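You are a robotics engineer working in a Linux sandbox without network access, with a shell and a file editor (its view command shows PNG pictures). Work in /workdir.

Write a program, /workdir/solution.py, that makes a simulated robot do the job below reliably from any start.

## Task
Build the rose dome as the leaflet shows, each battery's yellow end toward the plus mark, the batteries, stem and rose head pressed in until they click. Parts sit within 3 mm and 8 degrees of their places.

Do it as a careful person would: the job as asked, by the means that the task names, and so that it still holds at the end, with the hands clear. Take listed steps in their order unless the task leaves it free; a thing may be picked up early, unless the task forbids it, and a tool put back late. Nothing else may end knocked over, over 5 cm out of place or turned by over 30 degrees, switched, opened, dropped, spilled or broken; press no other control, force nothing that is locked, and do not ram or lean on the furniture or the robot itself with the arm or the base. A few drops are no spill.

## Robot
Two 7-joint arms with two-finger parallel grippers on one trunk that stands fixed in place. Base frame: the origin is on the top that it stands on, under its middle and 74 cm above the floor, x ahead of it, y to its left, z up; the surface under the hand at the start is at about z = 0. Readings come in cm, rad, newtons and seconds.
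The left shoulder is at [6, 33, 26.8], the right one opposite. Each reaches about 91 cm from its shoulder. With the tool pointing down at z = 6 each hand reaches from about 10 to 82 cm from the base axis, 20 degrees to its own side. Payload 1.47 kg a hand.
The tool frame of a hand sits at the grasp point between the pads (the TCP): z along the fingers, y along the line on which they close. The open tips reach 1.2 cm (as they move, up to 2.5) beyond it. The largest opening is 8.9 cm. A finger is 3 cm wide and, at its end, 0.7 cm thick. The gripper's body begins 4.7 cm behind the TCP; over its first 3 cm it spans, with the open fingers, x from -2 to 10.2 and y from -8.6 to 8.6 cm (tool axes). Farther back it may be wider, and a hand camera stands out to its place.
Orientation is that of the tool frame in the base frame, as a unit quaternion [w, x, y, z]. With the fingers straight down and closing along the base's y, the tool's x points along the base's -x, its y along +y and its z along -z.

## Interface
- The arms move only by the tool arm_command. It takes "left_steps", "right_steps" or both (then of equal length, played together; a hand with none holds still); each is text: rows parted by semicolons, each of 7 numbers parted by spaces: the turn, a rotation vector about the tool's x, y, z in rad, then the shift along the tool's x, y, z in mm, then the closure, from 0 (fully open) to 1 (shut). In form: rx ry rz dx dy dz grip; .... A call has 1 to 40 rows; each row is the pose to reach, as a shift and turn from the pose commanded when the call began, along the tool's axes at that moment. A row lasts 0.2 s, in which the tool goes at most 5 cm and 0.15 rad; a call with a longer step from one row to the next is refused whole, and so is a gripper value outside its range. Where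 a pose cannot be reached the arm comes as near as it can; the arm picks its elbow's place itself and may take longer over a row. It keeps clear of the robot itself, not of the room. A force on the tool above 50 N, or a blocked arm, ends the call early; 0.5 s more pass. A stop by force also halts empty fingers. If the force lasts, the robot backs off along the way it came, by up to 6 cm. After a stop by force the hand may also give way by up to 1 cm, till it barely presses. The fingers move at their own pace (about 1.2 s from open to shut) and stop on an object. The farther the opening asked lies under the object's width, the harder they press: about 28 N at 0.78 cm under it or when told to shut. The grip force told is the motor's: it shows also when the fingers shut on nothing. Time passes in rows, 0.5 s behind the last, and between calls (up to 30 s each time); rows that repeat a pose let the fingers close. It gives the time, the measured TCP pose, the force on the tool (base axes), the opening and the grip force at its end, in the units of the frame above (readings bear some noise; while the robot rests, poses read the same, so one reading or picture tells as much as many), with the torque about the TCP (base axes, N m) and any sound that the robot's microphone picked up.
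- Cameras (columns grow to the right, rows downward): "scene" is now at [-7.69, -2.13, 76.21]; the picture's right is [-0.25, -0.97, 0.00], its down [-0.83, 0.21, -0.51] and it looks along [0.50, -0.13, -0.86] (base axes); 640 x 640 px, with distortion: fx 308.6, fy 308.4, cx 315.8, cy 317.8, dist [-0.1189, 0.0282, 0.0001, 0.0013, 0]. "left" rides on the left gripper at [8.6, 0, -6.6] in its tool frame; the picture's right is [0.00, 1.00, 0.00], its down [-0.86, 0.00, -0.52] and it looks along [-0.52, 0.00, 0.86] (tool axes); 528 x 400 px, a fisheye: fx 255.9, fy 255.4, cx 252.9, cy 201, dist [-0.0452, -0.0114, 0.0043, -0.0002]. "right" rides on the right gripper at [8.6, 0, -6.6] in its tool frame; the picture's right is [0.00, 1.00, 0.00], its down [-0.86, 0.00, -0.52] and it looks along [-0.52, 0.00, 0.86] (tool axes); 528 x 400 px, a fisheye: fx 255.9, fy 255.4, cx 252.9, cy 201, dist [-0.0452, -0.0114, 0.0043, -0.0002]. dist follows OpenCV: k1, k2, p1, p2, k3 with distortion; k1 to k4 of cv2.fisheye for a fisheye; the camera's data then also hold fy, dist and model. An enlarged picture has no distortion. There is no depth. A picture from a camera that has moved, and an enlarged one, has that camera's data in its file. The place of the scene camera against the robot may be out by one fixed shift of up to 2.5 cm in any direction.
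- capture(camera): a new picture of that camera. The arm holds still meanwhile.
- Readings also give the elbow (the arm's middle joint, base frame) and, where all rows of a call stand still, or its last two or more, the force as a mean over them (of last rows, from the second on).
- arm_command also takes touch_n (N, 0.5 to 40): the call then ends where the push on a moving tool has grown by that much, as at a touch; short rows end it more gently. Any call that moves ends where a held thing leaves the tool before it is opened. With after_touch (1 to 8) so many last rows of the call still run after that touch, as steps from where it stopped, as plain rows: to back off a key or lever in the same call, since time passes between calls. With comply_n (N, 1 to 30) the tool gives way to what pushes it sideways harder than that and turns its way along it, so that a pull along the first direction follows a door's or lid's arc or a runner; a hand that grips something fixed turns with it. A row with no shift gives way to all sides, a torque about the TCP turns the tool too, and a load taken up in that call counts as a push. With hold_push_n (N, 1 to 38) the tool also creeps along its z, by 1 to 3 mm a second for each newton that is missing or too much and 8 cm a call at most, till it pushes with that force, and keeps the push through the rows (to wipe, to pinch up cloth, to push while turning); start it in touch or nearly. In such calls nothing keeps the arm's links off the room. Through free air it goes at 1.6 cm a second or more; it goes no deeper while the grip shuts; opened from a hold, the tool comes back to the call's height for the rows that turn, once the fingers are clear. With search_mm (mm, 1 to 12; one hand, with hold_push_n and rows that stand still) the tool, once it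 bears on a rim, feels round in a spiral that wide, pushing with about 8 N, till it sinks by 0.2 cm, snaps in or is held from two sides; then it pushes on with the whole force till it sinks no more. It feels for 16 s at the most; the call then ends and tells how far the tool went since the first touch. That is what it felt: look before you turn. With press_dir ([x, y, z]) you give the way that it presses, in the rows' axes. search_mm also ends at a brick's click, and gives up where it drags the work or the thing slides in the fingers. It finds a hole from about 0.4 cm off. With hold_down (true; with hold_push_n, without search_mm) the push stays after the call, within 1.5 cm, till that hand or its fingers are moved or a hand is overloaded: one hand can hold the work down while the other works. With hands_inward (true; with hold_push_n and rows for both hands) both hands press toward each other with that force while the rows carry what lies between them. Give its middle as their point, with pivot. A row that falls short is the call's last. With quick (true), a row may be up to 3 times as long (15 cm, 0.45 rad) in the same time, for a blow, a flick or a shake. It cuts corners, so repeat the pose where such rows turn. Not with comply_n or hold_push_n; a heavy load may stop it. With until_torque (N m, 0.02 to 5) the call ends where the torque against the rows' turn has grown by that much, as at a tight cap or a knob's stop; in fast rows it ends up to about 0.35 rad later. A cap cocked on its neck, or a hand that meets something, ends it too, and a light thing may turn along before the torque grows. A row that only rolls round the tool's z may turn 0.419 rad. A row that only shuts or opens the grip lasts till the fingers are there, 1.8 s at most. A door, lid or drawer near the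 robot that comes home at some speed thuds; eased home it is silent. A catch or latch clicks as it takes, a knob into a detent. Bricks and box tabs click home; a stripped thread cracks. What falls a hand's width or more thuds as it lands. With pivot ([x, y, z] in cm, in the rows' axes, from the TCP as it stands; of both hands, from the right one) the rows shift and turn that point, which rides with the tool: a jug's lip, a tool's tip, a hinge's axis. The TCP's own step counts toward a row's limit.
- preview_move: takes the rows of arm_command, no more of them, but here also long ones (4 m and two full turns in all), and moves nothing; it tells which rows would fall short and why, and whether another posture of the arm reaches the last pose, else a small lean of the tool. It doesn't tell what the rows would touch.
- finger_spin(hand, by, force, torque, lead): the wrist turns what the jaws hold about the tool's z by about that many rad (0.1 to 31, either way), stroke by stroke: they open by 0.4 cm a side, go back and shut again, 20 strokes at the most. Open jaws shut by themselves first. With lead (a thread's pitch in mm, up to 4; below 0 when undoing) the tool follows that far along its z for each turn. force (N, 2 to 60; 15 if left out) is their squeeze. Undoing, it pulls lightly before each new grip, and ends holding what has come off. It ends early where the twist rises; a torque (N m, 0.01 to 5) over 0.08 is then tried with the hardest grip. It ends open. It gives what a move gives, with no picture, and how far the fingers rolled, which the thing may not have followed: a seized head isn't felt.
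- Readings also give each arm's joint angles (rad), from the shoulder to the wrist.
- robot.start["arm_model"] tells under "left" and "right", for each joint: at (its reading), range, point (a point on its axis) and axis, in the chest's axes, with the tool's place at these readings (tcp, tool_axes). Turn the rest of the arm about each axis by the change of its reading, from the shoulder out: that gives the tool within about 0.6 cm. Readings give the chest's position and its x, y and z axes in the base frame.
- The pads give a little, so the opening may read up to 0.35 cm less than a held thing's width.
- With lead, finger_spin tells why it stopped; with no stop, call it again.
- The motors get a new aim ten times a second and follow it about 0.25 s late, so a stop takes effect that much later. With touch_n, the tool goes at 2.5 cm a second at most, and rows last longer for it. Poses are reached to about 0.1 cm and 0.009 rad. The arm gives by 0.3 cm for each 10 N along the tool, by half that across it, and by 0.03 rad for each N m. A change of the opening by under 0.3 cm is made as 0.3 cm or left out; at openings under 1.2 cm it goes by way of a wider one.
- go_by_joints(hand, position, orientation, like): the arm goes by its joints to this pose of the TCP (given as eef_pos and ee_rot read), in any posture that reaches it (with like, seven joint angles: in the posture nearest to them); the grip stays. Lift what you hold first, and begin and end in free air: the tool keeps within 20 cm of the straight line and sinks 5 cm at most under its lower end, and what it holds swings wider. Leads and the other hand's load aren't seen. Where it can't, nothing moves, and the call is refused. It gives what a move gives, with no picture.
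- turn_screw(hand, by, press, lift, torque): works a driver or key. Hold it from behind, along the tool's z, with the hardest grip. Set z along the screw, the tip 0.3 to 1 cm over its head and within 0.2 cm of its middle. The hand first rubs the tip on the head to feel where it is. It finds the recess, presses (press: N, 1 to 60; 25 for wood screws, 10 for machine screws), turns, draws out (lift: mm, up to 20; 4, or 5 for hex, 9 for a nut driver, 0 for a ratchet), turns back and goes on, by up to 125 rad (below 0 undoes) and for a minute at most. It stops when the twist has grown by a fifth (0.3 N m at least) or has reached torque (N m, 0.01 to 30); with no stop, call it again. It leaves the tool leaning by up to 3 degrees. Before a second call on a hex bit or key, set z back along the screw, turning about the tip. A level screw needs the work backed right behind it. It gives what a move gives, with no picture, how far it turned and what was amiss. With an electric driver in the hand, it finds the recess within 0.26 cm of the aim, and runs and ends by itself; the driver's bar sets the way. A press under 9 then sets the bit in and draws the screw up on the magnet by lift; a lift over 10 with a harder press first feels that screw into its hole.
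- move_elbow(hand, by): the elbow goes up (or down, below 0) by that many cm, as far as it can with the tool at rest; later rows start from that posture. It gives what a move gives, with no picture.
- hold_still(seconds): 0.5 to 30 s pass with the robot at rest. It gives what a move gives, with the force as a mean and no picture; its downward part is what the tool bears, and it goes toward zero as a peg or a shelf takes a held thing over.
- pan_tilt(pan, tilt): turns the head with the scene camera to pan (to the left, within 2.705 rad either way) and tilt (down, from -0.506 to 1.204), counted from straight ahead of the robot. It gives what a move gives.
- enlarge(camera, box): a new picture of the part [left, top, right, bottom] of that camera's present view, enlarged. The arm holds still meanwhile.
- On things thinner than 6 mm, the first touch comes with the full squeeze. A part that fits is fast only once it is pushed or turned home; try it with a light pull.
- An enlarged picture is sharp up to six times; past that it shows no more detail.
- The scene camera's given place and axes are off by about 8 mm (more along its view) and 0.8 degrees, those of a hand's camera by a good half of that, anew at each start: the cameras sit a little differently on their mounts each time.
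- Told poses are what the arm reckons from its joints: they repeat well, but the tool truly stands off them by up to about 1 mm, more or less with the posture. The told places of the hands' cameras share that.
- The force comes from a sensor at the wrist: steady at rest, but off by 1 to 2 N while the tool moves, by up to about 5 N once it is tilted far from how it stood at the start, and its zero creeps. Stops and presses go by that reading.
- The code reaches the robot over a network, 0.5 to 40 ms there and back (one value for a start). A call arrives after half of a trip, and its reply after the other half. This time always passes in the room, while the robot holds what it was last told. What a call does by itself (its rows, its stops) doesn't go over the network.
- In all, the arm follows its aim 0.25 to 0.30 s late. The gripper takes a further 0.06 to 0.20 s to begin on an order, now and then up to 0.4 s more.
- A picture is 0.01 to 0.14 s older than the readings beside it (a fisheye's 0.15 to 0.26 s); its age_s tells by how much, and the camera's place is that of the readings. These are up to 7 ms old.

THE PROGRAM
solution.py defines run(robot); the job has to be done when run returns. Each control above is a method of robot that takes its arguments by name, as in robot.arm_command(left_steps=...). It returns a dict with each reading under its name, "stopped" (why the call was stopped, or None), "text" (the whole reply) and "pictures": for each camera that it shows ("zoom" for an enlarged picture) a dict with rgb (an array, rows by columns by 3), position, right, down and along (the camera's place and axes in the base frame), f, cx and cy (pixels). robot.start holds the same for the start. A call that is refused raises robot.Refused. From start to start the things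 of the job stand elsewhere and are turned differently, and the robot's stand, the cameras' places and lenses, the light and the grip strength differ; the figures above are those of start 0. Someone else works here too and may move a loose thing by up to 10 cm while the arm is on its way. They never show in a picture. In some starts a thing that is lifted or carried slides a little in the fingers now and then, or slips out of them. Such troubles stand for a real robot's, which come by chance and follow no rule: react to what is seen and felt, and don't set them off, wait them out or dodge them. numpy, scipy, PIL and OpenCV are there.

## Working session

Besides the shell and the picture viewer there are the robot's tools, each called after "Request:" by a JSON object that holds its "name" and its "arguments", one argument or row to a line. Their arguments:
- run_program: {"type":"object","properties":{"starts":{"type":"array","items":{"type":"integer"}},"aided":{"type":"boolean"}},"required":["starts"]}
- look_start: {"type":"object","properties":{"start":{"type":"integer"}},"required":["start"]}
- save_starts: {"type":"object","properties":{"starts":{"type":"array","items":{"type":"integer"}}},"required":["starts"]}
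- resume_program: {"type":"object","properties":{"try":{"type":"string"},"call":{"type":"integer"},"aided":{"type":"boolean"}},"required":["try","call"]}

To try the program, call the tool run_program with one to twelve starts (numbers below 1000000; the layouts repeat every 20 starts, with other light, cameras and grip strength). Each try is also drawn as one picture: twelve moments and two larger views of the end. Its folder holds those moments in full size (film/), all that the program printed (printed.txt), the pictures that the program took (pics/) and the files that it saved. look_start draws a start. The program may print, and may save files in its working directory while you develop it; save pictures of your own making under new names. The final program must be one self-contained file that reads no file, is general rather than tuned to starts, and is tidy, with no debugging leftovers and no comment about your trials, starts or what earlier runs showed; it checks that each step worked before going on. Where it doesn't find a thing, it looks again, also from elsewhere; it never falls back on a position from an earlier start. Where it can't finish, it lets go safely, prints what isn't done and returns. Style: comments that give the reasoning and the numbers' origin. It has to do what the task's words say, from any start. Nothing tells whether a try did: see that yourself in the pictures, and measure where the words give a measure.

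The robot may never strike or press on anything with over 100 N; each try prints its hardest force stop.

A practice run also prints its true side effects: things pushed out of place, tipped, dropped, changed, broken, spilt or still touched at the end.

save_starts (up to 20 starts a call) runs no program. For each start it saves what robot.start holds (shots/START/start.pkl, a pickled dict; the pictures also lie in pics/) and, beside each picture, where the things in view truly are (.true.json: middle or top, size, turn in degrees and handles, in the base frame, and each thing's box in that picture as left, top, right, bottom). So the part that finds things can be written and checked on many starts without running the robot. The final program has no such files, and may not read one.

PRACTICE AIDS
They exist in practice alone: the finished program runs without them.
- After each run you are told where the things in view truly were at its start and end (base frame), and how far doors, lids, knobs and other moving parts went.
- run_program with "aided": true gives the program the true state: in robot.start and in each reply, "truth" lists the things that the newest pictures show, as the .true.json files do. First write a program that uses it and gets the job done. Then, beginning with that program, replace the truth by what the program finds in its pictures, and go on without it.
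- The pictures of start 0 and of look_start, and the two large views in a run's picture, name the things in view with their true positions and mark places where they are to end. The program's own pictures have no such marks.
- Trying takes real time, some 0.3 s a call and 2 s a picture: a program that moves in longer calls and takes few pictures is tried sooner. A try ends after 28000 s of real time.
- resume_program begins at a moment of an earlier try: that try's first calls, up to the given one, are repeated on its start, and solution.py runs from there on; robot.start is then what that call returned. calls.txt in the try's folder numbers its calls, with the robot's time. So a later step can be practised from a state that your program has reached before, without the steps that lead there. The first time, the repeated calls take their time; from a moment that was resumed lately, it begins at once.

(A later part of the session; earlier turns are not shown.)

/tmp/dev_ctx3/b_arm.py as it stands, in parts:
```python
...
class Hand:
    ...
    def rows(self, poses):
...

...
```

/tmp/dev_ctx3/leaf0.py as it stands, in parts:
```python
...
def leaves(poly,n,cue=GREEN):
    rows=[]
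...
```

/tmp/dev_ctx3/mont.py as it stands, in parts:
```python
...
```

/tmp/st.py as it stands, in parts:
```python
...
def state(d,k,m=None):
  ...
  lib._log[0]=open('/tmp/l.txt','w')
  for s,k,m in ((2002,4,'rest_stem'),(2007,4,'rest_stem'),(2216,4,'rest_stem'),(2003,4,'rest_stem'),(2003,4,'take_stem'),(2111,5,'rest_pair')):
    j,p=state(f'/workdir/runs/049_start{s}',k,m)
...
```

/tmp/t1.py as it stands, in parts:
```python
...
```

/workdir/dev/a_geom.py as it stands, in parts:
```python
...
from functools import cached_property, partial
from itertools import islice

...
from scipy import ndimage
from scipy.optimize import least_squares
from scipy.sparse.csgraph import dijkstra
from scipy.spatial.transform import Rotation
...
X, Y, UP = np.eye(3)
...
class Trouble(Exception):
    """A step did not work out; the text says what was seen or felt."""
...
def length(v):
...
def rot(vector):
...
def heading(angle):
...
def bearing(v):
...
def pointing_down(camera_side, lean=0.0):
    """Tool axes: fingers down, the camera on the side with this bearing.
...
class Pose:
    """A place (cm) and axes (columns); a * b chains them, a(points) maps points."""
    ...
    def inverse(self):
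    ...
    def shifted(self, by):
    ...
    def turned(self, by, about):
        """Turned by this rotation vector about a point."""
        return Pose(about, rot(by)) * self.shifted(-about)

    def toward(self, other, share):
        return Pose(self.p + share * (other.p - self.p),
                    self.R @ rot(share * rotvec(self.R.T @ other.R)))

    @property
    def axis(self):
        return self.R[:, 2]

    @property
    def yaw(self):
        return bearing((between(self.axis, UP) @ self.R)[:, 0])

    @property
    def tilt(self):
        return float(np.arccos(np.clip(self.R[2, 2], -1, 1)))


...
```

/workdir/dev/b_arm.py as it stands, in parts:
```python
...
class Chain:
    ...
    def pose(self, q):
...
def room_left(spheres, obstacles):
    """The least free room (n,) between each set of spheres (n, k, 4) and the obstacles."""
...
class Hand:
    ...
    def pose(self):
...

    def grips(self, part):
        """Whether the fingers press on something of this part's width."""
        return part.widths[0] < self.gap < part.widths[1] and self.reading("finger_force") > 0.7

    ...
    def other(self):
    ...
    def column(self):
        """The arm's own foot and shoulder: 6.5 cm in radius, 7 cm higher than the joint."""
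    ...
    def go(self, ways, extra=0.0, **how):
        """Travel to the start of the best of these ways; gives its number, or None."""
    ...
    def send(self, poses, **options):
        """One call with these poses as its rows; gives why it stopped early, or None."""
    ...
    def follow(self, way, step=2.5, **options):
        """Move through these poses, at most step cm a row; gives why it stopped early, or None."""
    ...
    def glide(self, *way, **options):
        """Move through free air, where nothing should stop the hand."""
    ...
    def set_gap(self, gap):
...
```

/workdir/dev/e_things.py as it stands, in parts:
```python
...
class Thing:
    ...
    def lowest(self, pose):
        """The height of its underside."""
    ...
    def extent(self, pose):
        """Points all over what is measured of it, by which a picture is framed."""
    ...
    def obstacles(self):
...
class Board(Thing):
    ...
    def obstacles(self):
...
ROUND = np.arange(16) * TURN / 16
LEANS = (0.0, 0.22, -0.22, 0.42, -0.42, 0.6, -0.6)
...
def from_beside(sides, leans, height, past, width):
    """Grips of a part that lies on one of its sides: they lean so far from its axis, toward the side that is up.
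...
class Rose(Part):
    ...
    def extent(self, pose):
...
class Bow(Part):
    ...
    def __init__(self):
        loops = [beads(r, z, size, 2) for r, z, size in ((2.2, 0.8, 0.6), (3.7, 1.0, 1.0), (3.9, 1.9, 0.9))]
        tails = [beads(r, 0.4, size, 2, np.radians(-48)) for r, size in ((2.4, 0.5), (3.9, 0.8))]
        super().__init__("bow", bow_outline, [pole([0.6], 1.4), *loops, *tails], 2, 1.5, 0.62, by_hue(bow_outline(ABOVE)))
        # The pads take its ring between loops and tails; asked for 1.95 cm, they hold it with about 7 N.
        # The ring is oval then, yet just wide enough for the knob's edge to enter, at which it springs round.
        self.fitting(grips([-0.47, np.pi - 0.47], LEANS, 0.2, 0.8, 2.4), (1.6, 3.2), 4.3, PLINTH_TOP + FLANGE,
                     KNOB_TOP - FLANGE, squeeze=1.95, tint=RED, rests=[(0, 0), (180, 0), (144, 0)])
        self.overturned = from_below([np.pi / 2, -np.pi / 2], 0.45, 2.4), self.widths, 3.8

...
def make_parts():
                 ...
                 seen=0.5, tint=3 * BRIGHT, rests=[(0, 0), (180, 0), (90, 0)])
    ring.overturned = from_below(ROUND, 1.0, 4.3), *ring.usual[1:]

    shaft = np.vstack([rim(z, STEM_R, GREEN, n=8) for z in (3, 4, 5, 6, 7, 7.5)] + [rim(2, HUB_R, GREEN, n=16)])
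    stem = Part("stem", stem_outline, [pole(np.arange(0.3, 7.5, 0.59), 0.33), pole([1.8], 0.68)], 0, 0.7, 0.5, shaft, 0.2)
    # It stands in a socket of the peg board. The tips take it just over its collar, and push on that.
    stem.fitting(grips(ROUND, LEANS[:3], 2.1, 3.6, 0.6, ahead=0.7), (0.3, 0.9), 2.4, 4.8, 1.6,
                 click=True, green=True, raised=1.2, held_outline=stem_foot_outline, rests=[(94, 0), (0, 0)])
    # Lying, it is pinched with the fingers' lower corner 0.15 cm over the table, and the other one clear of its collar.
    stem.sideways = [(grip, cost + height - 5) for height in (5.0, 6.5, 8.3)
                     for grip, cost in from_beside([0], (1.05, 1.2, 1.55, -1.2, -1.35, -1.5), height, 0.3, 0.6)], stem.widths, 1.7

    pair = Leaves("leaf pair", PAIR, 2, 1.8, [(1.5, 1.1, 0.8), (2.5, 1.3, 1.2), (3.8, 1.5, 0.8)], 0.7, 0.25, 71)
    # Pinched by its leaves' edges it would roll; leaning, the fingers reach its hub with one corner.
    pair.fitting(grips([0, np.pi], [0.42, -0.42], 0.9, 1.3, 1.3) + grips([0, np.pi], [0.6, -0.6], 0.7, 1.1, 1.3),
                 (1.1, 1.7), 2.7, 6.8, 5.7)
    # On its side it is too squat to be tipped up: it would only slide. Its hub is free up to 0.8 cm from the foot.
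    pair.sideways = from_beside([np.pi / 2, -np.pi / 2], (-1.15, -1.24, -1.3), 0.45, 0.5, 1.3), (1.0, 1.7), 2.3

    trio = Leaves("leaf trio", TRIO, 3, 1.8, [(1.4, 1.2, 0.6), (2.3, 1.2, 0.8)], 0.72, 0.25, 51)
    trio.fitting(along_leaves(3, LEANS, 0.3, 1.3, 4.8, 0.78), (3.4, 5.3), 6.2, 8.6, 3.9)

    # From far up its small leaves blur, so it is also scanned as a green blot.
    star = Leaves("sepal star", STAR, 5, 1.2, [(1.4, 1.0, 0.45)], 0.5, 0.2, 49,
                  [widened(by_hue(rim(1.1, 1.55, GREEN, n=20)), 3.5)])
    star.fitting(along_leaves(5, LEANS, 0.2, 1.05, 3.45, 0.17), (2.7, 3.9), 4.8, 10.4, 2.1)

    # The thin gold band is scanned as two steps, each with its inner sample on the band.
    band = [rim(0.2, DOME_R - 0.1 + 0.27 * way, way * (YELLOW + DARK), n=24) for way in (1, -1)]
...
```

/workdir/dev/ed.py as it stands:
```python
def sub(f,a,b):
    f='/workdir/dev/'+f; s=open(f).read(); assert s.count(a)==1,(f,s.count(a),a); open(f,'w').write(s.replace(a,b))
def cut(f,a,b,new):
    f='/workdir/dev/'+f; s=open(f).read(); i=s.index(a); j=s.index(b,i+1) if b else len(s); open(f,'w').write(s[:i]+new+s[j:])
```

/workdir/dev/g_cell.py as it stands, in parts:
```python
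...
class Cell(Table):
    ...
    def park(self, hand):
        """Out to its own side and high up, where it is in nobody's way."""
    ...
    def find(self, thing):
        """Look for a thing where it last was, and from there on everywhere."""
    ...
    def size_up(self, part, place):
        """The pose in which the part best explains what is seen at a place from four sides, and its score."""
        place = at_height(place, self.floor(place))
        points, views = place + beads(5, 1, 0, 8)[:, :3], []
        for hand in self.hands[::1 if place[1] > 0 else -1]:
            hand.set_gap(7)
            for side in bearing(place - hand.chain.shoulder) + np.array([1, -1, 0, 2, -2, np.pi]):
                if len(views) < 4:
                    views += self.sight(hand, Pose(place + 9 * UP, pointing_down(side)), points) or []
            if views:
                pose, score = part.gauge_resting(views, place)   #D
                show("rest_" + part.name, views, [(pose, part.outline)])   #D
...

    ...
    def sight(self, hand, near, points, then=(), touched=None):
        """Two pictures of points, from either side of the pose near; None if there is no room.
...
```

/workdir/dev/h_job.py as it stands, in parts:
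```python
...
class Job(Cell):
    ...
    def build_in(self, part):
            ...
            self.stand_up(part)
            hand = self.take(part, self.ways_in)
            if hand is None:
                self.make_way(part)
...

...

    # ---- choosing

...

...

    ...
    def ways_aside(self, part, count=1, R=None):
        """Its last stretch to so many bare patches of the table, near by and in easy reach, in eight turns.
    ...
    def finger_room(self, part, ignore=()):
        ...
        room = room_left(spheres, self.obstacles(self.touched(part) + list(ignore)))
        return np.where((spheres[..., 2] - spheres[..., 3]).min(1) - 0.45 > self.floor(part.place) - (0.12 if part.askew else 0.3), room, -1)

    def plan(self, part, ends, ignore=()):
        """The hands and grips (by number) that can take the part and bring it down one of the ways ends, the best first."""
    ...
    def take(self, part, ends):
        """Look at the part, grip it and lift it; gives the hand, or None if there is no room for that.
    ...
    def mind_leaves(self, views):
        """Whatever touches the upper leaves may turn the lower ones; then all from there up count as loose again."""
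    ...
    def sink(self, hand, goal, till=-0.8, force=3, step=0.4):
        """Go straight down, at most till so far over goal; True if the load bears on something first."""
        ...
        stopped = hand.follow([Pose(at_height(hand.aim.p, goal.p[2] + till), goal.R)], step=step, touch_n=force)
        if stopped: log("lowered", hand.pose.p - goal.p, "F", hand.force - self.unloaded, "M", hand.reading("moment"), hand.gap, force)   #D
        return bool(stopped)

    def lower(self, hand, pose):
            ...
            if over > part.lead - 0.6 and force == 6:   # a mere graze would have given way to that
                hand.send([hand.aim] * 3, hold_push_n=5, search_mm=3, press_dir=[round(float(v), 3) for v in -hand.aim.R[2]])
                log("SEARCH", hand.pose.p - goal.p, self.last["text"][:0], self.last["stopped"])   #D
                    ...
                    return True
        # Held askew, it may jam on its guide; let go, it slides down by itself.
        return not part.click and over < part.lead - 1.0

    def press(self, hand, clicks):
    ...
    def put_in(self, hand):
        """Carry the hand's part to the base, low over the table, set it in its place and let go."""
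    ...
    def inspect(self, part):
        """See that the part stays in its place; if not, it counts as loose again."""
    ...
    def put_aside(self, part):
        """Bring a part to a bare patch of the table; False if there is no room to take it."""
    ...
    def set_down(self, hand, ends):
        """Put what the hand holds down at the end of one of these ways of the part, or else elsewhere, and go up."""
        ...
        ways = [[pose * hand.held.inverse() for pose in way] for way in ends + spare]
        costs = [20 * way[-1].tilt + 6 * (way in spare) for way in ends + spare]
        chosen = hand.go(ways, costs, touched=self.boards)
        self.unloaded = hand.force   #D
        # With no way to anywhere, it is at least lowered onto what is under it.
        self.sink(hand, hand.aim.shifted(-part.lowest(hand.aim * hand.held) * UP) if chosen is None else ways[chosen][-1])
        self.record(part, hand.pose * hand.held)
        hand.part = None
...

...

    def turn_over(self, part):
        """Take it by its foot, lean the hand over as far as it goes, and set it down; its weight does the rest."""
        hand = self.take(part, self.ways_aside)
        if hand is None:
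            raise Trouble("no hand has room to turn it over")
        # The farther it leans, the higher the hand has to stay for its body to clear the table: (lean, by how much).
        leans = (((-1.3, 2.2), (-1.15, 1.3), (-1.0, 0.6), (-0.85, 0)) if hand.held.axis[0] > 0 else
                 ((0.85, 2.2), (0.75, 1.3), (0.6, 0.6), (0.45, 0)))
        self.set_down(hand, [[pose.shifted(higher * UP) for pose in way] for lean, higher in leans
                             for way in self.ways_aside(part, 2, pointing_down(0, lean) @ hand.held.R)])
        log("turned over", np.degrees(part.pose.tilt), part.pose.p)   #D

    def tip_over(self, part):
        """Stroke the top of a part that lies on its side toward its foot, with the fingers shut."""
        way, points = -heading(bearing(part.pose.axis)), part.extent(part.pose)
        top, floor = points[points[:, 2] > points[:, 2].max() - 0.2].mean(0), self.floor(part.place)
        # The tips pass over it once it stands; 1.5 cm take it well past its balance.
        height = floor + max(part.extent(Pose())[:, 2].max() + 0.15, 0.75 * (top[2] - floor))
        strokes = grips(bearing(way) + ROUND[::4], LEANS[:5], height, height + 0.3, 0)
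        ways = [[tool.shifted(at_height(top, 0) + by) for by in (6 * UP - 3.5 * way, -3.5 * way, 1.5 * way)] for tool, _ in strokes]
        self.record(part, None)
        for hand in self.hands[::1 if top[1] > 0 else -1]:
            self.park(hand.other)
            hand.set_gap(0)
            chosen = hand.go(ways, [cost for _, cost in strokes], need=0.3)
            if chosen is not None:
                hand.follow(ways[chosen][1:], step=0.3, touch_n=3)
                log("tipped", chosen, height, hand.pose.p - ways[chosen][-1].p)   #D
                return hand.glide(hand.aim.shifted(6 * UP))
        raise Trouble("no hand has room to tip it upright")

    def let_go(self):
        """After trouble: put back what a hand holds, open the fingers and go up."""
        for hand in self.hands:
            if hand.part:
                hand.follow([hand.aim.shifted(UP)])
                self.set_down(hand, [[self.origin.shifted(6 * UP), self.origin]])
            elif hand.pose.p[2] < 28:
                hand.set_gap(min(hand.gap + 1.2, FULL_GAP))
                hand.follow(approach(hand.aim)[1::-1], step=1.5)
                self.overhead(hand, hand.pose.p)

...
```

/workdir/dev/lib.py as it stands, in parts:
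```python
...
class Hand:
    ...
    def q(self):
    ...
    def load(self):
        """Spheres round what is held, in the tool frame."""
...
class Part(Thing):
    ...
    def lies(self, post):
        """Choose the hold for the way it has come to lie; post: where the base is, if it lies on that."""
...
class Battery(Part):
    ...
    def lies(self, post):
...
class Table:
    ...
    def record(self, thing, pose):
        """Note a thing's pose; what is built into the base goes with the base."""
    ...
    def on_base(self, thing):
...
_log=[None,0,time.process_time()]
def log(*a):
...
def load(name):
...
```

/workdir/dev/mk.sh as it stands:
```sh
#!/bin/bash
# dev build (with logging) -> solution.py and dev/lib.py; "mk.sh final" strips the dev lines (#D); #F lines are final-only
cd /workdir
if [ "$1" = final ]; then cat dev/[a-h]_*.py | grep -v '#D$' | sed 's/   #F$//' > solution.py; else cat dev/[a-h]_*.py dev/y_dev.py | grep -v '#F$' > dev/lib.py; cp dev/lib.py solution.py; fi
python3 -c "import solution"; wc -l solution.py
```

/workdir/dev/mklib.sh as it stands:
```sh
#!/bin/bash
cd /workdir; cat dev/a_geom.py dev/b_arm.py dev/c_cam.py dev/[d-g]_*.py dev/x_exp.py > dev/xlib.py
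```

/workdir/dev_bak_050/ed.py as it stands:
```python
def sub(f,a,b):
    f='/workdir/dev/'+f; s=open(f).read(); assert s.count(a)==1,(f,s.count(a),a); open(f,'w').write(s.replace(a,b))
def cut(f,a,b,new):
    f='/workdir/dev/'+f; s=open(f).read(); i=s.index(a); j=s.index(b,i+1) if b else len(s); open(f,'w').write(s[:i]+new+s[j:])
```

```bash
cd /workdir && grep -E "^(turned over|plan leaf pair|TRUE leaf pair)" runs/051_start2401/log.txt | cut -c1-150 | head -14; echo; for d in runs/051* runs/049* runs/048*; do grep -E "^(turned over|TRUE)" $d/log.txt | awk -v d=${d#runs/} '/^turned/{t=$3; getline; printf "%s %s rel %.0f -> %s; ", d, $3, t, $NF}'; done | sed 's/_start/_/g'; echo; for s in 2504 2505 2509; do echo "## $s"; grep -E "^(=====|TROUBLE|TRUE|size up|plan|gauge|closed|DROPPED|MAKE|  rest)" runs/051_start$s/log.txt | awk '/===== bow/{p=1} p' | cut -c1-130 | uniq | head -16; done
```

```text
plan leaf pair 3 [(7.3, 'l', 0.42, 1.4), (8.4, 'l', 0.6, 1.2), (8.6, 'l', -0.6, 1.2)]
plan leaf pair 3 [(7.3, 'l', 0.42, 1.4), (8.4, 'l', 0.6, 1.2), (8.7, 'l', -0.6, 1.2)]
TRUE leaf pair ([24.4, 34.7, 0.9], 178)
plan leaf pair 6 [(14.1, 'l', -0.65, 1.54), (15.7, 'l', -0.55, 1.54), (17.4, 'l', 1.1, 1.47)]
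plan leaf pair 6 [(13.9, 'l', -0.65, 1.54), (15.6, 'l', -0.55, 1.54), (17.4, 'l', 1.1, 1.47)]
turned over 85.5892526920309 [20.06 50.    2.3 ]
TRUE leaf pair ([21.7, 48.6, 0.9], 178)
plan leaf pair 12 [(14.2, 'l', -0.65, 1.56), (16.0, 'l', 1.1, 1.49), (16.1, 'l', -0.65, 1.55)]
plan leaf pair 12 [(14.2, 'l', -0.65, 1.56), (16.1, 'l', 1.1, 1.49), (16.1, 'l', -0.65, 1.55)]
turned over 85.6491113171029 [19.99 50.09  2.33]
TRUE leaf pair ([21.5, 48.6, 0.9], 178)
plan leaf pair 11 [(14.3, 'l', -0.65, 1.52), (15.9, 'l', 1.1, 1.45), (16.0, 'l', -0.65, 1.5)]
plan leaf pair 11 [(14.4, 'l', -0.65, 1.52), (16.0, 'l', 1.1, 1.45), (16.0, 'l', -0.65, 1.5)]
turned over 85.43795795285445 [19.99 50.07  2.28]

051_2401 pair rel 86 -> 178); 051_2401 pair rel 86 -> 178); 051_2401 pair rel 85 -> 178); 051_2401 pair rel 86 -> 178); 051_2401 pair rel 86 -> 178); 051_2401 pair rel 86 -> 178); 051_2401 pair rel 86 -> 178); 051_2401 pair rel 85 -> 71); 051_2504 ([27.1, rel 51 -> 90); 051_2505 trio rel 86 -> 51); 051_2505 star rel 86 -> 178); 051_2505 star rel 85 -> 0); 051_2509 star rel 91 -> 178); 051_2509 star rel 85 -> 178); 051_2509 star rel 85 -> 0); 049_2108 pair rel 109 -> 178); 049_2108 pair rel 94 -> 178); 049_2108 pair rel 94 -> 178); 049_2108 pair rel 94 -> 178); 049_2108 pair rel 94 -> 178); 049_2108 pair rel 94 -> 178); 049_2108 pair rel 94 -> 178); 049_2108 pair rel 94 -> 178); 049_2108 pair rel 94 -> 178); 049_2108 pair rel 94 -> 178); 049_2108 pair rel 94 -> 178); 049_2108 pair rel 94 -> 178); 049_2108 pair rel 94 -> 178); 049_2108 pair rel 94 -> 178); 049_2108 pair rel 94 -> 178); 049_2108 pair rel 94 -> 178); 049_2108 pair rel 94 -> 178); 049_2108 pair rel 94 -> 178); 049_2108 pair rel 94 -> 178); 049_2108 pair rel 94 -> 178); 049_2108 pair rel 94 -> 178); 049_2108 pair rel 94 ->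 178); 049_2108 pair rel 94 -> 178); 049_2108 pair rel 94 -> 178); 049_2310 trio rel 86 -> 180); 049_2310 trio rel 85 -> 49); 049_2310 ([42.8, rel 54 -> 0); 049_2319 ring rel 91 -> 90); 049_2319 ([29.0, rel 54 -> 0); 048_1008 star rel 100 -> 178); 048_1008 ring rel 100 -> 90); 048_1113 ring rel 100 -> 90); 048_1113 ([42.6, rel 60 -> 144); 048_1113 ([42.4, rel 60 -> 144); 048_1113 ([45.6, rel 60 -> 144); 048_1113 ([41.9, rel 60 -> 0); 048_1113 pair rel 100 -> 178); 
## 2504
===== bow 1146.9
plan bow 6 [(4.1, 'r', 0.22, 0.69), (4.7, 'r', 0.42, 0.7), (4.9, 'r', -0.22, 0.69)]
plan bow 6 [(4.3, 'r', 0.22, 0.69), (4.8, 'r', -0.22, 0.69), (4.8, 'r', 0.42, 0.7)]
gauge [ 15.87 -51.    -0.  ] moved [ 0.06 -0.06 -0.  ] yaw 128.3 tilt 0.0 score 0.80
closed 2.36 12.2 off [ 0.04 -0.04  0.03] F [-0.1  0.2  0.6]
DROPPED bow [ 16.69 -47.8    8.35] [ 0.97  0.67 -0.  ]
TROUBLE bow the bow was dropped
===== bow 1177.4
  rest 0 0 0.17 tilt 6
  rest 180 0 0.18 tilt 180
  rest 144 0 0.46 tilt 144
size up bow [  9.04 -51.78   2.5 ] tilt 144 score 0.46
TRUE bow ([9.8, -51.5, 1.4], 144)
plan bow 3 [(10.0, 'r', 1.4, 2.23), (17.8, 'r', -0.55, 2.41), (21.5, 'r', -0.4, 2.08)]
gauge [  9.07 -51.74   2.45] moved [ 0.04  0.05 -0.05] yaw 120.9 tilt 143.6 score 0.55
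TROUBLE bow the fingers met something on their way down
## 2505
===== bow 1385.1
plan bow 16 [(3.0, 'l', -0.22, 0.69), (3.1, 'l', 0.22, 0.69), (3.4, 'r', 0.22, 0.69)]
plan bow 14 [(2.3, 'l', -0.22, 0.69), (2.4, 'l', 0.22, 0.69), (3.8, 'r', 0.22, 0.69)]
gauge [ 28.88 -34.86  -0.02] moved [ 0.    0.18 -0.02] yaw 60.2 tilt 0.0 score 0.66
closed 2.2 10.9 off [-0.02  0.01  0.  ] F [-0.1 -0.5  0.1]
DROPPED bow [ 34.73 -22.45  13.58] [ 0.03 -0.49 -0.  ]
TROUBLE bow the bow was dropped
===== bow 1422.6
  rest 0 0 0.71 tilt 0
  rest 180 0 0.54 tilt 179
  rest 144 0 0.18 tilt 151
size up bow [ 36.14 -24.16  -0.07] tilt 0 score 0.71
TRUE bow ([36.0, -24.1, 1.4], 0)
plan bow 2 [(8.7, 'l', 0.6, 0.63), (8.8, 'l', -0.6, 0.63)]
plan bow 0 []
MAKE WAY bow
## 2509
===== bow 1317.9
plan bow 5 [(6.0, 'r', 0.42, 0.7), (6.5, 'r', -0.22, 0.69), (7.7, 'r', -0.42, 0.7)]
plan bow 4 [(6.3, 'r', 0.42, 0.7), (7.3, 'r', -0.42, 0.7), (8.5, 'r', 0.6, 0.7)]
gauge [ 17.29 -43.34  -0.02] moved [ 0.06 -0.04 -0.02] yaw 26.3 tilt 0.0 score 0.76
closed 2.21 8.0 off [ 0.07 -0.02  0.06] F [0.4 0.8 0.4]
DROPPED bow [ 19.31 -33.71   9.9 ] [0.18 0.52 0.  ]
TROUBLE bow the bow was dropped
===== bow 1349.4
TRUE bow ([17.0, -33.0, 1.4], 0)
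TROUBLE bow the bow is nowhere to be seen
===== bow 1446.2
TRUE bow ([17.0, -33.0, 1.4], 0)
TROUBLE bow the bow is nowhere to be seen
===== bow 1546.5
TRUE bow ([17.0, -33.0, 1.4], 0)
TROUBLE bow the bow is nowhere to be seen
```

```bash
cd /workdir && grep -n -A12 "FIND bow" runs/051_start2509/log.txt | head -24 | cut -c1-120; F=$(ls runs/051_start2509/s*_find.jpg | awk -F'/s' '{n=substr($2,1,3)+0; if(n>124) print}' | head -8); python3 dev/mont.py /tmp/m.png 1600 400 $F
```

```text
418:FIND bow
419-  [125_find cpu 170]
420-  [126_find cpu 175]
421-  [127_find cpu 175]
422-  [128_find cpu 175]
423-  [129_find cpu 176]
424-  [130_find cpu 176]
425-  [131_find cpu 177]
426-  [132_find cpu 177]
427-  [133_find cpu 177]
428-  [134_find cpu 178]
429-  [135_find cpu 178]
430-  [136_find cpu 179]
--
438:FIND bow
439-refused right [ 18.7  -53.83  47.34] [ 12.99 -33.74  46.2 ] [-0.93 -0.76 -0.07  1.98  0.    1.77  0.2 ] [-0.22 -1.34
440-  [141_find cpu 181]
441-  [142_find cpu 185]
442-  [143_find cpu 185]
443-  [144_find cpu 185]
444-  [145_find cpu 186]
445-  [146_find cpu 186]
446-  [147_find cpu 186]
447-  [148_find cpu 187]
```

View /tmp/m.png

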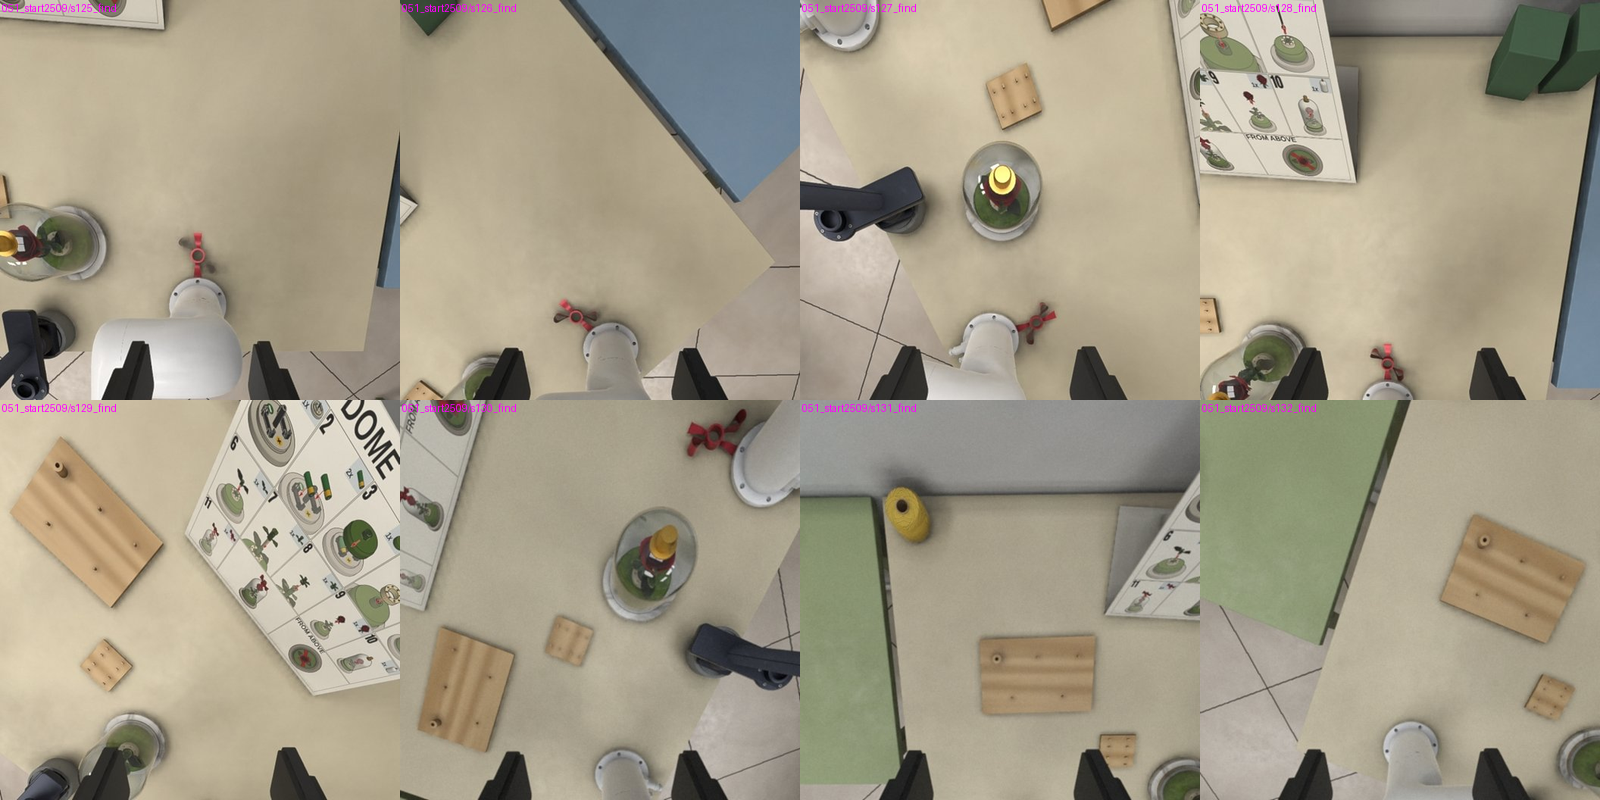

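```bash
cd /workdir && python3 - <<'EOF'
import sys; sys.path.insert(0,'dev')
from ed import *
sub('a_geom.py','from scipy.optimize import least_squares\n','')
cut('e_things.py','    # Lying, it is pinched with','\n    pair = Leaves','''    # Lying, it is pinched with the fingers' lower corner 0.1 cm over the table, and the other one clear of its collar.
    stem.sideways = [(grip, cost + height - 5) for height, past in ((5.0, 0.3), (6.5, 0.26), (7.6, 0.2))
                     for grip, cost in from_beside([0], (1.05, 1.2, 1.55, -1.2, -1.35, -1.5), height, past, 0.6)], stem.widths, 1.7
''')
cut('e_things.py','    # On its side it is too squat','\n    trio = Leaves','''    # On its side it is too squat to be tipped up: it would only slide. The fingers' edge has to pass the leaves,
    # which begin 0.9 cm from its foot and stand out 1.15 cm above its axis.
    pair.sideways = [grip for lean in (1.15, 1.24, 1.3) for grip in from_beside(
        [np.pi / 2, -np.pi / 2], (-lean, lean), 0.9 - 1.5 / np.tan(lean), 0.35, 1.3)], (1.0, 1.7), 2.3
''')
sub('e_things.py','rests=[(0, 0), (180, 0), (144, 0)])','rests=[(0, 0), (180, 0), (144, 0), (90, 0)])')
sub('g_cell.py','''            for side in bearing(place - hand.chain.shoulder) + np.array([1, -1, 0, 2, -2, np.pi]):
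                if len(views) < 4:
                    views += self.sight(hand, Pose(place + 9 * UP, pointing_down(side)), points) or []
''','''            for lean, side in product((0, 0.45, -0.6), bearing(place - hand.chain.shoulder) + np.array([1, -1, 0, 2, -2, np.pi])):
                if len(views) < (2 if lean else 4):
                    views += self.sight(hand, Pose(place, pointing_down(side, lean)) * Pose(-9 * UP), points) or []
''')
sub('a_geom.py','import islice','import islice, product')
sub('h_job.py','''        return np.where((spheres[..., 2] - spheres[..., 3]).min(1) - 0.45 > self.floor(part.place) - (0.12 if part.askew else 0.3), room, -1)
''','''        lowest = spheres[np.arange(len(takes)), (spheres[..., 2] - spheres[..., 3]).argmin(1)]
        over_floor = np.array([z - radius - 0.45 - self.floor(np.array([x, y, z])) for x, y, z, radius in lowest])
        return np.where(over_floor > (-0.12 if part.askew else -0.3), room, -1)
''')
sub('h_job.py','''        return not part.click and over < part.lead - 1.0
''','''        return over < part.lead - (0.6 if part.click else 1.0)
''')
sub('h_job.py','''        # Held askew, it may jam on its guide; let go, it slides down by itself.
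''','''        # Held askew, it may jam on its guide; it goes on from there when it is pressed, or by itself when let go.
''')
cut('h_job.py','            hand = self.take(part, self.ways_in)\n','    # ---- choosing','''            self.put_in(self.fetch(part, self.ways_in))
        self.inspect(part)

    def fetch(self, part, ends):
        """Take a part, making room for that if need be; gives the hand."""
        hand = self.take(part, ends)
        if hand is None:
            self.make_way(part, ends)
            hand = self.take(part, ends)
        if hand is None:
            raise Trouble("no hand has room to take it and bring it down where it belongs")
        return hand

    def make_way(self, part, ends):
        """Set a neighbour aside that is in the way, or else bring the part itself into the open."""
        loose = [other for other in self.parts if other.pose and not other.seat and (other is not self.stem or other.askew)]
        loose.sort(key=lambda other: length(other.place - part.place))
        in_the_way = [other for other in loose[:4] if other is not part and self.plan(part, ends(part), [other])]
        if not any(self.put_aside(other) for other in in_the_way + [part] * (part in loose)):
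            if part in loose and not part.heavy and not self.on_base(part):
                self.drag_out(part)

''')
cut('h_job.py','    def turn_over(self, part):','    def let_go(self):','''    def turn_over(self, part):
        """Take it by its foot, lean the hand over as far as it goes, and let go low over the table; its weight does the rest."""
        hand = self.fetch(part, self.ways_aside)
        # The farther it leans, the higher the hand has to stay for its body to clear the table.
        leans = (-1.3, -1.15, -1.0) if hand.held.axis[0] > 0 else (0.85, 0.75, 0.6)
        self.set_down(hand, [[pose.shifted(higher * UP) for pose in way] for lean in leans
                             for way in self.ways_aside(part, 2, pointing_down(0, lean) @ hand.held.R)
                             for higher in (0.6, 1.6, 2.6, 3.6, 4.6)])
        log("turned over", np.degrees(part.pose.tilt), part.pose.p)   #D

    def crest(self, part):
        """The middle of what is highest of a part."""
        points = part.extent(part.pose)
        return points[points[:, 2] > points[:, 2].max() - 0.2].mean(0)

    def fingertip(self, part, paths, sides):
        """Bring shut fingers to the start of one of these paths of their tip; gives the hand and the rest of its way."""
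        tools = grips(sides, LEANS, 0, 0.3, 0)
        ways = [[tool.shifted(point) for point in path] for path in paths for tool, _ in tools]
        self.record(part, None)
        for hand in self.hands[::1 if part.last_place[1] > 0 else -1]:
            self.park(hand.other)
            hand.set_gap(0)
            chosen = hand.go(ways, [2 * rank + cost for rank in range(len(paths)) for _, cost in tools], need=0.3)
            if chosen is not None:
                return hand, ways[chosen][1:]
        raise Trouble("no hand has room to put a finger to it")

    def tip_over(self, part):
        """Stroke the top of a part that lies on its side toward its foot."""
        way, top, floor = -heading(bearing(part.pose.axis)), self.crest(part), self.floor(part.place)
        # The tips pass over it once it stands; 1.5 cm take it well past its balance.
        top[2] = floor + max(part.extent(Pose())[:, 2].max() + 0.15, 0.75 * (top[2] - floor))
        hand, stroke = self.fingertip(part, [top + [6 * UP - 3.5 * way, -3.5 * way, 1.5 * way]], bearing(way) + ROUND[::4])
        hand.follow(stroke, step=0.3, touch_n=3)
        log("tipped", top, hand.pose.p - stroke[-1].p)   #D
        hand.glide(hand.aim.shifted(6 * UP))

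    def drag_out(self, part):
        """Draw a part 8 cm toward the open table by a fingertip on its top; the pad holds better than the table."""
        top, spheres = self.crest(part), part.spheres(part.pose)
        around = self.obstacles([part])[1:] + [hand.column() for hand in self.hands]
        pulls = 8 * heading(ROUND)
        midway, end = (room_left(spheres + np.pad(share * pulls, ((0, 0), (0, 1)))[:, None], around) for share in (0.4, 1))
        merit = np.minimum(end, 10) + 3 * np.minimum(midway, 0) - 0.1 * length(top + pulls - 35 * X)
        hand, (touch, end) = self.fingertip(part, [top + [6 * UP, 0 * UP, pull] for pull in pulls[np.argsort(-merit)[:4]]], ROUND[::2])
        if self.sink(hand, touch, step=0.2):
            start = hand.aim
            hand.send([start.shifted(share * (end.p - touch.p)) for share in np.linspace(0, 1, 25)],
                      hold_push_n=4, press_dir=hand.downward)
            part.last_place = part.last_place + hand.pose.p - start.p
            log("dragged", start.p - touch.p, hand.pose.p - start.p, hand.force)   #D
        hand.glide(hand.aim.shifted(6 * UP))
        self.find(part)

''')
sub('h_job.py','press_dir=[round(float(v), 3) for v in -hand.aim.R[2]])','press_dir=hand.downward)')
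sub('b_arm.py','''    def grips(self, part):''','''    @property
    def downward(self):
        """Straight down, in the axes of the rows."""
        return [round(float(v), 3) for v in -self.aim.R[2]]

    def grips(self, part):''')
sub('h_job.py','''        costs = [20 * way[-1].tilt + 6 * (way in spare) for way in ends + spare]
''','''        costs = [20 * way[-1].tilt + 0.7 * part.lowest(way[-1]) + 6 * (way in spare) for way in ends + spare]
''')
sub('h_job.py','''        if stopped: log("lowered", hand.pose.p - goal.p, "F", hand.force - self.unloaded,''','''        if stopped: log("lowered", hand.pose.p - goal.p, "F", hand.force - getattr(self, "unloaded", 0),''')
sub('h_job.py','''        self.unloaded = hand.force   #D
''','')
EOF
sh dev/mk.sh; python3 /tmp/t1.py | cut -c1-200; cat dev/resume.py; cat dev/fake.py | head -70
```

```text
2696 solution.py
2402 [39.14 24.64  0.8 ] 94.0 axis [-0.51  0.86 -0.07] floor 0.0 base [21.8  -1.47  0.  ] near [('peg board', 16.7), ('rest', 10.1), ('rose head', 7.8), ('leaf trio', 4.8)]
   room [ 0.1  -0.02 -0.33 -0.02 -0.15 -0.28  0.34  0.35 -0.25  0.35  0.19 -0.13  0.55  0.46  0.14  0.46  0.38  0.19]
   l take [inf inf inf inf inf inf inf inf inf inf inf inf inf inf inf inf inf inf] put [ 1.  2. inf  1.  1.  2.  0.  1. inf  1.  1.  1.  0.  1. inf  1.  1.  1.]
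   r take [inf inf inf inf inf inf inf inf inf inf inf inf inf inf inf inf inf inf] put [ 1.  2. inf  1.  1.  2.  0.  1. inf  1.  1.  1.  0.  1. inf  1.  1.  1.]
2411 [50.93 18.15  0.76] 93.0 axis [-0.94  0.33 -0.06] floor 0.0 base [36.27 -1.91  0.  ] near [('peg board', 15.5), ('rose head', 14.8)]
   room [ 0.09  0.12  0.16  0.12  0.14  0.16 -0.42 -0.42 -0.42 -0.42 -0.44 -0.43 -0.43 -0.43 -0.47 -0.43 -0.44 -0.46]
   l take [ 3.  3.  1.  3. inf  4.  3.  3.  1.  3. inf  3.  3.  3.  1.  3. inf  3.] put [ 1.  2. inf  1.  1.  2.  0.  2. inf  1.  1.  1.  1.  1. inf  1.  1.  1.]
   r take [2. 1. 1. 2. 1. 1. 2. 2. 1. 2. 1. 1. 2. 2. 1. 2. 1. 1.] put [ 1.  2. inf  1.  1.  2.  0.  1. inf  1.  1.  2.  0.  1. inf  1.  1.  2.]
2403 [38.84 27.32  2.21] 104.0 axis [-0.88 -0.41 -0.25] floor 1.0 base [42.55  1.67  0.  ] near [('peg board', 9.8), ('rest', 13.9), ('rose head', 12.6), ('sepal star', 11.0)]
   room [0.44 0.41 0.32 0.41 0.37 0.33 0.82 0.82 0.35 0.82 0.7  0.44 0.44 0.53 0.53 0.53 0.59 0.6 ]
   l take [inf inf  3. inf inf  3. inf inf  3. inf inf  4. inf inf  4. inf inf  4.] put [ 1.  2. inf  1.  1.  2.  1.  2. inf  1.  1.  1.  1.  1. inf  1.  1.  1.]
   r take [ 3.  2.  1.  2.  1.  1. inf  3.  2. inf  2.  2. inf inf  2. inf  2.  2.] put [ 1.  2. inf  1.  1.  3.  1.  2. inf  1.  1.  1.  1.  1. inf  1.  1.  1.]
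2408 [44.38 -7.79  0.54] 67.0 axis [0.69 0.6  0.39] floor 0.0 base [36.76  5.72  0.  ] near [('leaflet', 9.1), ('base', 15.5), ('moss cover', 15.6), ('battery', 13.3), ('light ring', 16.2), ('stem', 1
   room [ 0.5  -1.    0.5  -1.    0.35 -1.    0.35 -1.   -1.   -1.   -1.   -1.  ]
   l take [ 2. inf  1. inf  2. inf  1. inf  2. inf  1. inf] put [ 2.  2. inf inf  2.  2. inf inf  2.  2. inf inf]
   r take [ 2. inf  2. inf  2. inf  2. inf  1. inf  2. inf] put [ 3.  3. inf inf  3.  3. inf inf  3.  3. inf inf]
2407 [31.34 27.69  0.62] 66.0 axis [-0.39  0.83  0.4 ] floor 0.0 base [35.53 -5.88  0.  ] near [('peg board', 13.0), ('rose head', 10.4), ('sepal star', 16.7)]
   room [ 0.68 -1.    0.68 -1.    0.52 -1.    0.52 -1.    0.41 -1.    0.41 -1.  ]
   l take [ 4. inf  3. inf  3. inf  3. inf  3. inf  3. inf] put [ 3.  3. inf inf  4.  4. inf inf inf inf inf inf]
   r take [ 1. inf  1. inf  1. inf  2. inf  1. inf  2. inf] put [ 2.  2. inf inf  2.  2. inf inf  2.  2. inf inf]
2416 [52.65 19.68  1.76] 177.0 axis [ 0.03 -0.04 -1.  ] floor 0.0 base [27.86 -2.37  0.  ] near []
   room [-0.45 -1.36 -0.58 -0.92 -0.76 -0.63 -0.9  -0.48 -1.09 -0.58 -0.54 -1.01 -0.45 -1.25 -0.45 -1.36 -0.86 -1.57]
   l take [inf inf inf inf inf inf  2. inf  2. inf  2. inf  4. inf inf inf inf inf] put [inf inf inf  2.  2.  1.  1.  1.  0.  0.  1.  0.  1.  1.  2.  1. inf inf]
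   r take [inf inf inf inf inf inf inf inf inf inf inf inf inf inf inf inf inf inf] put [inf inf inf  2.  2.  1.  1.  0.  0.  1.  2.  1.  3.  2.  3.  2. inf inf]
# python3 dev/resume.py runs/NNN_startS k  -> call number to resume at for part k; writes resume.pkl
import sys,pickle,shutil,re
d,k=sys.argv[1:3]; shutil.copy(f'{d}/cp{k}.pkl','/workdir/resume.pkl'); c=pickle.load(open(f'{d}/cp{k}.pkl','rb'))['clock']
print(c); print(*[l[:100] for l in open(d+'/calls.txt') if (m:=re.search(r'(\d+\.\d+)',l)) and abs(float(m.group(1))-c)<1.5])
import sys,os,pickle,time; sys.path.insert(0,'/workdir/dev')
import lib; from lib import *
from truth import truth
class Fake:
    class Refused(Exception): pass
    def __init__(s,n):
        s.start=pickle.load(open(f'/workdir/shots/{n}/start.pkl','rb')); s.state={k:v for k,v in s.start.items() if k not in('pictures','arm_model')}; s.calls=0; s.joint=0; s.least=(9,)
    def put(s,h,q,pose):
        x,y,z,w=Rotation.from_matrix(pose.R).as_quat(); s.state=dict(s.state); s.state.update({h.name+'_joint angles':list(q),h.name+'_eef_pos':list(pose.p),h.name+'_ee_rot':[w,x,y,z],'stopped':None,'heard':None})
    def hand(s,n): return s.job.hands[n=='right']
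    def go_by_joints(s,hand,position,orientation,like):
        w,x,y,z=orientation; s.put(s.hand(hand),like,Pose(position,Rotation.from_quat([x,y,z,w]).as_matrix())); s.joint+=1; return s.state
    def arm_command(s,left_steps=None,right_steps=None,**o):
        h=s.hand('left' if left_steps else 'right'); q=h.q[None]; s.calls+=1
        for r in (left_steps or right_steps).split(';'):
            v=np.array(r.split(),float); P=h.aim*Pose(v[3:6]/10,rot(v[:3])); q,ok=h.chain.solve(P.p[None],P.R[None],q,6)
        s.put(h,q[0],P if ok[0] else h.chain.pose(q[0])); g=FULL_GAP*(1-v[6])
        s.state[h.name+'_finger_force']=5
        if 'touch_n' in o and h.part: s.put(h,q[0],P.shifted(.8*UP)); s.state['stopped']='touch as much as was asked'
        s.state[h.name+'_finger_gap']=np.mean(s.part.widths) if s.part and abs(g-s.part.squeeze)<.01 else g
        return s.state
def setup(n):
    r=Fake(n); j=Job(r); r.job=j; r.part=None; j.calibrated=True; bats=[0,1]
    for t in truth(n):
        nm=t['name'].split()[-1]; c=np.array(t['centre']); y=np.radians(t['yaw']); z=t['foot_top_z'][0]
        if nm=='block': continue
        th=j.parts[bats.pop(0)] if nm=='battery' else next(x for x in j.things if x.name.split()[-1]==nm)
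        if nm=='trio': c=c-.55*heading(y)
        if nm=='leaflet': c=c-9.65*heading(y+np.pi/2); y+=np.pi/2
        th.pose=upright(at_height(c,z),y); th.last_place=th.place
        if nm=='head': th.pose=ROSE[n](j)
    return r,j
V=lambda n:[load(f'/workdir/sv/{n}/w{k}.pkl') for k in range(7)]
def rose(n):
    def f(j):
        t=next(t for t in truth(n) if t['name'].endswith('head')); c=np.array(t['centre']); vs=V(n); v=min([v for v in vs if v.shows(c)],key=lambda v:length((v.camera.p-c)[:2]))
        j.rose.pose=None; assert j.spot(j.rose,[v],c,5); P=j.rose.pose; d=heading(bearing(P.axis))*np.sin(np.radians(t['tilt']))+UP*np.cos(np.radians(t['tilt']))
        return lying(c-3.15*d,d)
    return f
ROSE={n:rose(n) for n in range(20)}
def stub():
  Job.centre_dome=lambda s,p:None
  Hand.shot=lambda s,p,r:type('V',(),{})(); Job.refresh=lambda s,*v:[]; Job.gauge_base=lambda s,*v:None; Job.gauge_held=lambda s,h:None; lib.show=lambda *a:None
  Job.lower=lambda s,h,p:h.glide(p*h.held.inverse()) or True
  tk=Job.take
  def take(s,p,e): s.robot.part=p; return tk(s,p,e)
  Job.take=take
  Thing.gauge=Rose.gauge=Part.gauge_built=Rose.gauge_built=Bow.gauge_built=lambda s,v,g:(g,1.0); Job.press=lambda s,h,c:setattr(s,"clicks",s.clicks+1) or True
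if __name__=='__main__':
  stub()
  for n in map(int,sys.argv[1:]):
    lib._log[0]=open(f'/tmp/fake{n}.txt','w'); r,j=setup(n); t0=time.time(); out=[]
    for t in j.things:
        if t.pose is None and t not in j.boards: out.append('no '+t.name); v=V(n); j.spot(t,v)
    for h in j.hands: h.follow([Pose(at_height(h.aim.p,38),h.aim.R)])
    j.blind=False
    for p in j.parts:
        log('=====',p.name)
        try: j.build_in(p); out.append([h for h in j.hands if h.pose.p[0]>0][0].name[0])
        except Trouble as e:
            out.append(f'[{p.name}: {e}]'); 
            for h in j.hands: h.part=None
            p.seat=j.free_seats(p)[0]; p.pose=j.base.pose*p.seat
            for h in j.hands:
                if h.pose.p[2]<28: h.follow([h.aim.shifted(8*UP)])
    print(n,'%.0fs'%(time.time()-t0),r.joint,r.calls,*out,flush=True)
```

```bash
cd /workdir && python3 - <<'EOF'
import sys; sys.path.insert(0,'dev')
from ed import *
sub('h_job.py','''        self.sink(hand, hand.aim.shifted(-part.lowest(hand.aim * hand.held) * UP) if chosen is None else ways[chosen][-1])
''','''        end = hand.aim.shifted(-part.lowest(hand.aim * hand.held) * UP) if chosen is None else ways[chosen][-1]
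        self.sink(hand, end, -0.8 if part.lowest(end * hand.held) < 1.5 else 0)
''')
EOF
sh dev/mk.sh; (python3 dev/fake.py 11 &  python3 dev/fake.py 14; wait); cat > /tmp/t2.py <<'EOF'
import sys; sys.path.insert(0,'/tmp')
from st import *
lib._log[0]=sys.stdout
j,p=state('/workdir/runs/051_start2509',8)
f=sorted(glob.glob('/workdir/runs/051_start2509/v*_inspect_star0.pkl'))[-1]
V=[load(f),load(f.replace('0.pkl','1.pkl'))]
try: j.mind_leaves(V)
except Trouble as e: print(e)
print([(q.name,bool(q.seat)) for q in j.leaves])
j.robot.part=None
j.build_in(j.leaves[1]); j.build_in(j.leaves[2])
j,p=state('/workdir/runs/051_start2416',5,'rest_pair'); j.find=lambda p:None; t=time.time()
j.drag_out(p); print(time.time()-t)
j,p=state('/workdir/runs/051_start2401',5); p.pose=Pose([24.4,34.7,1.8],rot(np.pi*X)); p.lies(None); t=time.time(); j.turn_over(p); print(time.time()-t)
EOF
python3 /tmp/t2.py 2>&1 | cut -c1-170
```

```text
2697 solution.py
14 29s 112 146 l r r r l r l l r r r
11 31s 106 146 l l l r l l r r l r r
  leaves leaf pair 3 0.63 0.63
  leaves leaf trio 14 0.62 0.22
  leaves sepal star 1 0.64 0.64
the leaf trio sits turned on the stem
[('leaf pair', True), ('leaf trio', False), ('sepal star', False)]
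MAKE WAY sepal star
plan sepal star 130 [(0.8, 'l', -0.0, 11.04), (0.8, 'l', -0.0, 11.04), (0.8, 'l', -0.0, 10.8)]
glance dome left [ 50.11 -40.99   0.  ] missing []
plan sepal star 130 [(0.7, 'l', -0.0, 10.8), (0.7, 'l', -0.0, 10.51), (0.7, 'l', -0.0, 11.04)]
gauge [19.25 -6.71 10.4 ] moved [0. 0. 0.] yaw 38.7 tilt 0.0 score 1.00
closed 3.3 5 off [0. 0. 0.] F [0. 0. 0.]
lowered [0. 0. 0.] F [0. 0. 0.] M [0.0, 0.0, 0.0] 3.3 3
plan leaf trio 78 [(1.4, 'l', -0.0, 9.32), (1.4, 'l', -0.0, 9.32), (1.5, 'l', -0.0, 9.32)]
glance dome left [ 50.11 -40.99   0.  ] missing []
plan leaf trio 78 [(1.6, 'l', -0.0, 9.32), (1.6, 'l', -0.0, 9.32), (1.6, 'l', -0.0, 9.32)]
gauge [19.25 -6.77  8.63] moved [0. 0. 0.] yaw 4.6 tilt 0.0 score 1.00
closed 4.35 5 off [0. 0. 0.] F [0. 0. 0.]
inspect [0. 0. 0.] turn 0.0 score 1.00
glance base left [19.25 -6.71  0.  ] missing []
plan sepal star 138 [(1.3, 'l', -0.0, 0.64), (1.3, 'l', -0.0, 0.64), (1.3, 'l', -0.0, 0.64)]
glance dome left [ 50.11 -40.99   0.  ] missing []
glance sepal star left [40. -5.  0.] missing []
plan sepal star 138 [(1.2, 'l', -0.0, 0.64), (1.2, 'l', -0.0, 0.64), (1.2, 'l', -0.0, 0.64)]
gauge [40. -5.  0.] moved [0. 0. 0.] yaw 38.7 tilt 0.0 score 1.00
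closed 3.3 5 off [0. 0. 0.] F [0. 0. 0.]
inspect [0. 0. 0.] turn 0.0 score 1.00
glance base left [19.25 -6.71  0.  ] missing []
Traceback (most recent call last):
  File "/tmp/t2.py", line 13, in <module>
    j.drag_out(p); print(time.time()-t)
    ~~~~~~~~~~^^^
  File "/workdir/dev/lib.py", line 2527, in drag_out
    hand, (touch, end) = self.fingertip(part, [top + [6 * UP, 0 * UP, pull] for pull in pulls[np.argsort(-merit)[:4]]], ROUND[::2])
                         ~~~~~~~~~~~~~~^^^^^^^^^^^^^^^^^^^^^^^^^^^^^^^^^^^^^^^^^^^^^^^^^^^^^^^^^^^^^^^^^^^^^^^^^^^^^^^^^^^^^^^^^^^^
  File "/workdir/dev/lib.py", line 2508, in fingertip
    raise Trouble("no hand has room to put a finger to it")
lib.Trouble: no hand has room to put a finger to it
```

```bash
cd /workdir && python3 dev/mont.py /tmp/m.png 1600 330 $(ls runs/051_start2416/s*_rest_pair.jpg | tail -1) $(ls runs/051_start2505/s*_rest_bow.jpg | tail -1) $(ls runs/051_start2504/s*_rest_bow.jpg | tail -2); cat > /tmp/t3.py <<'EOF'
import sys; sys.path.insert(0,'/tmp')
from st import *
j,p=state('/workdir/runs/051_start2416',5,'rest_pair')
print(j.leaflet.pose.p,np.degrees(j.leaflet.pose.yaw),j.leaflet.pose.inverse()(j.crest(p)),j.leaflet.obstacles()[0](j.crest(p)))
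EOF
python3 /tmp/t3.py
```

```text
[50.42 -2.12  0.  ] 0.0 [ 2.23 21.8   1.75] 0.8010135769510782
```

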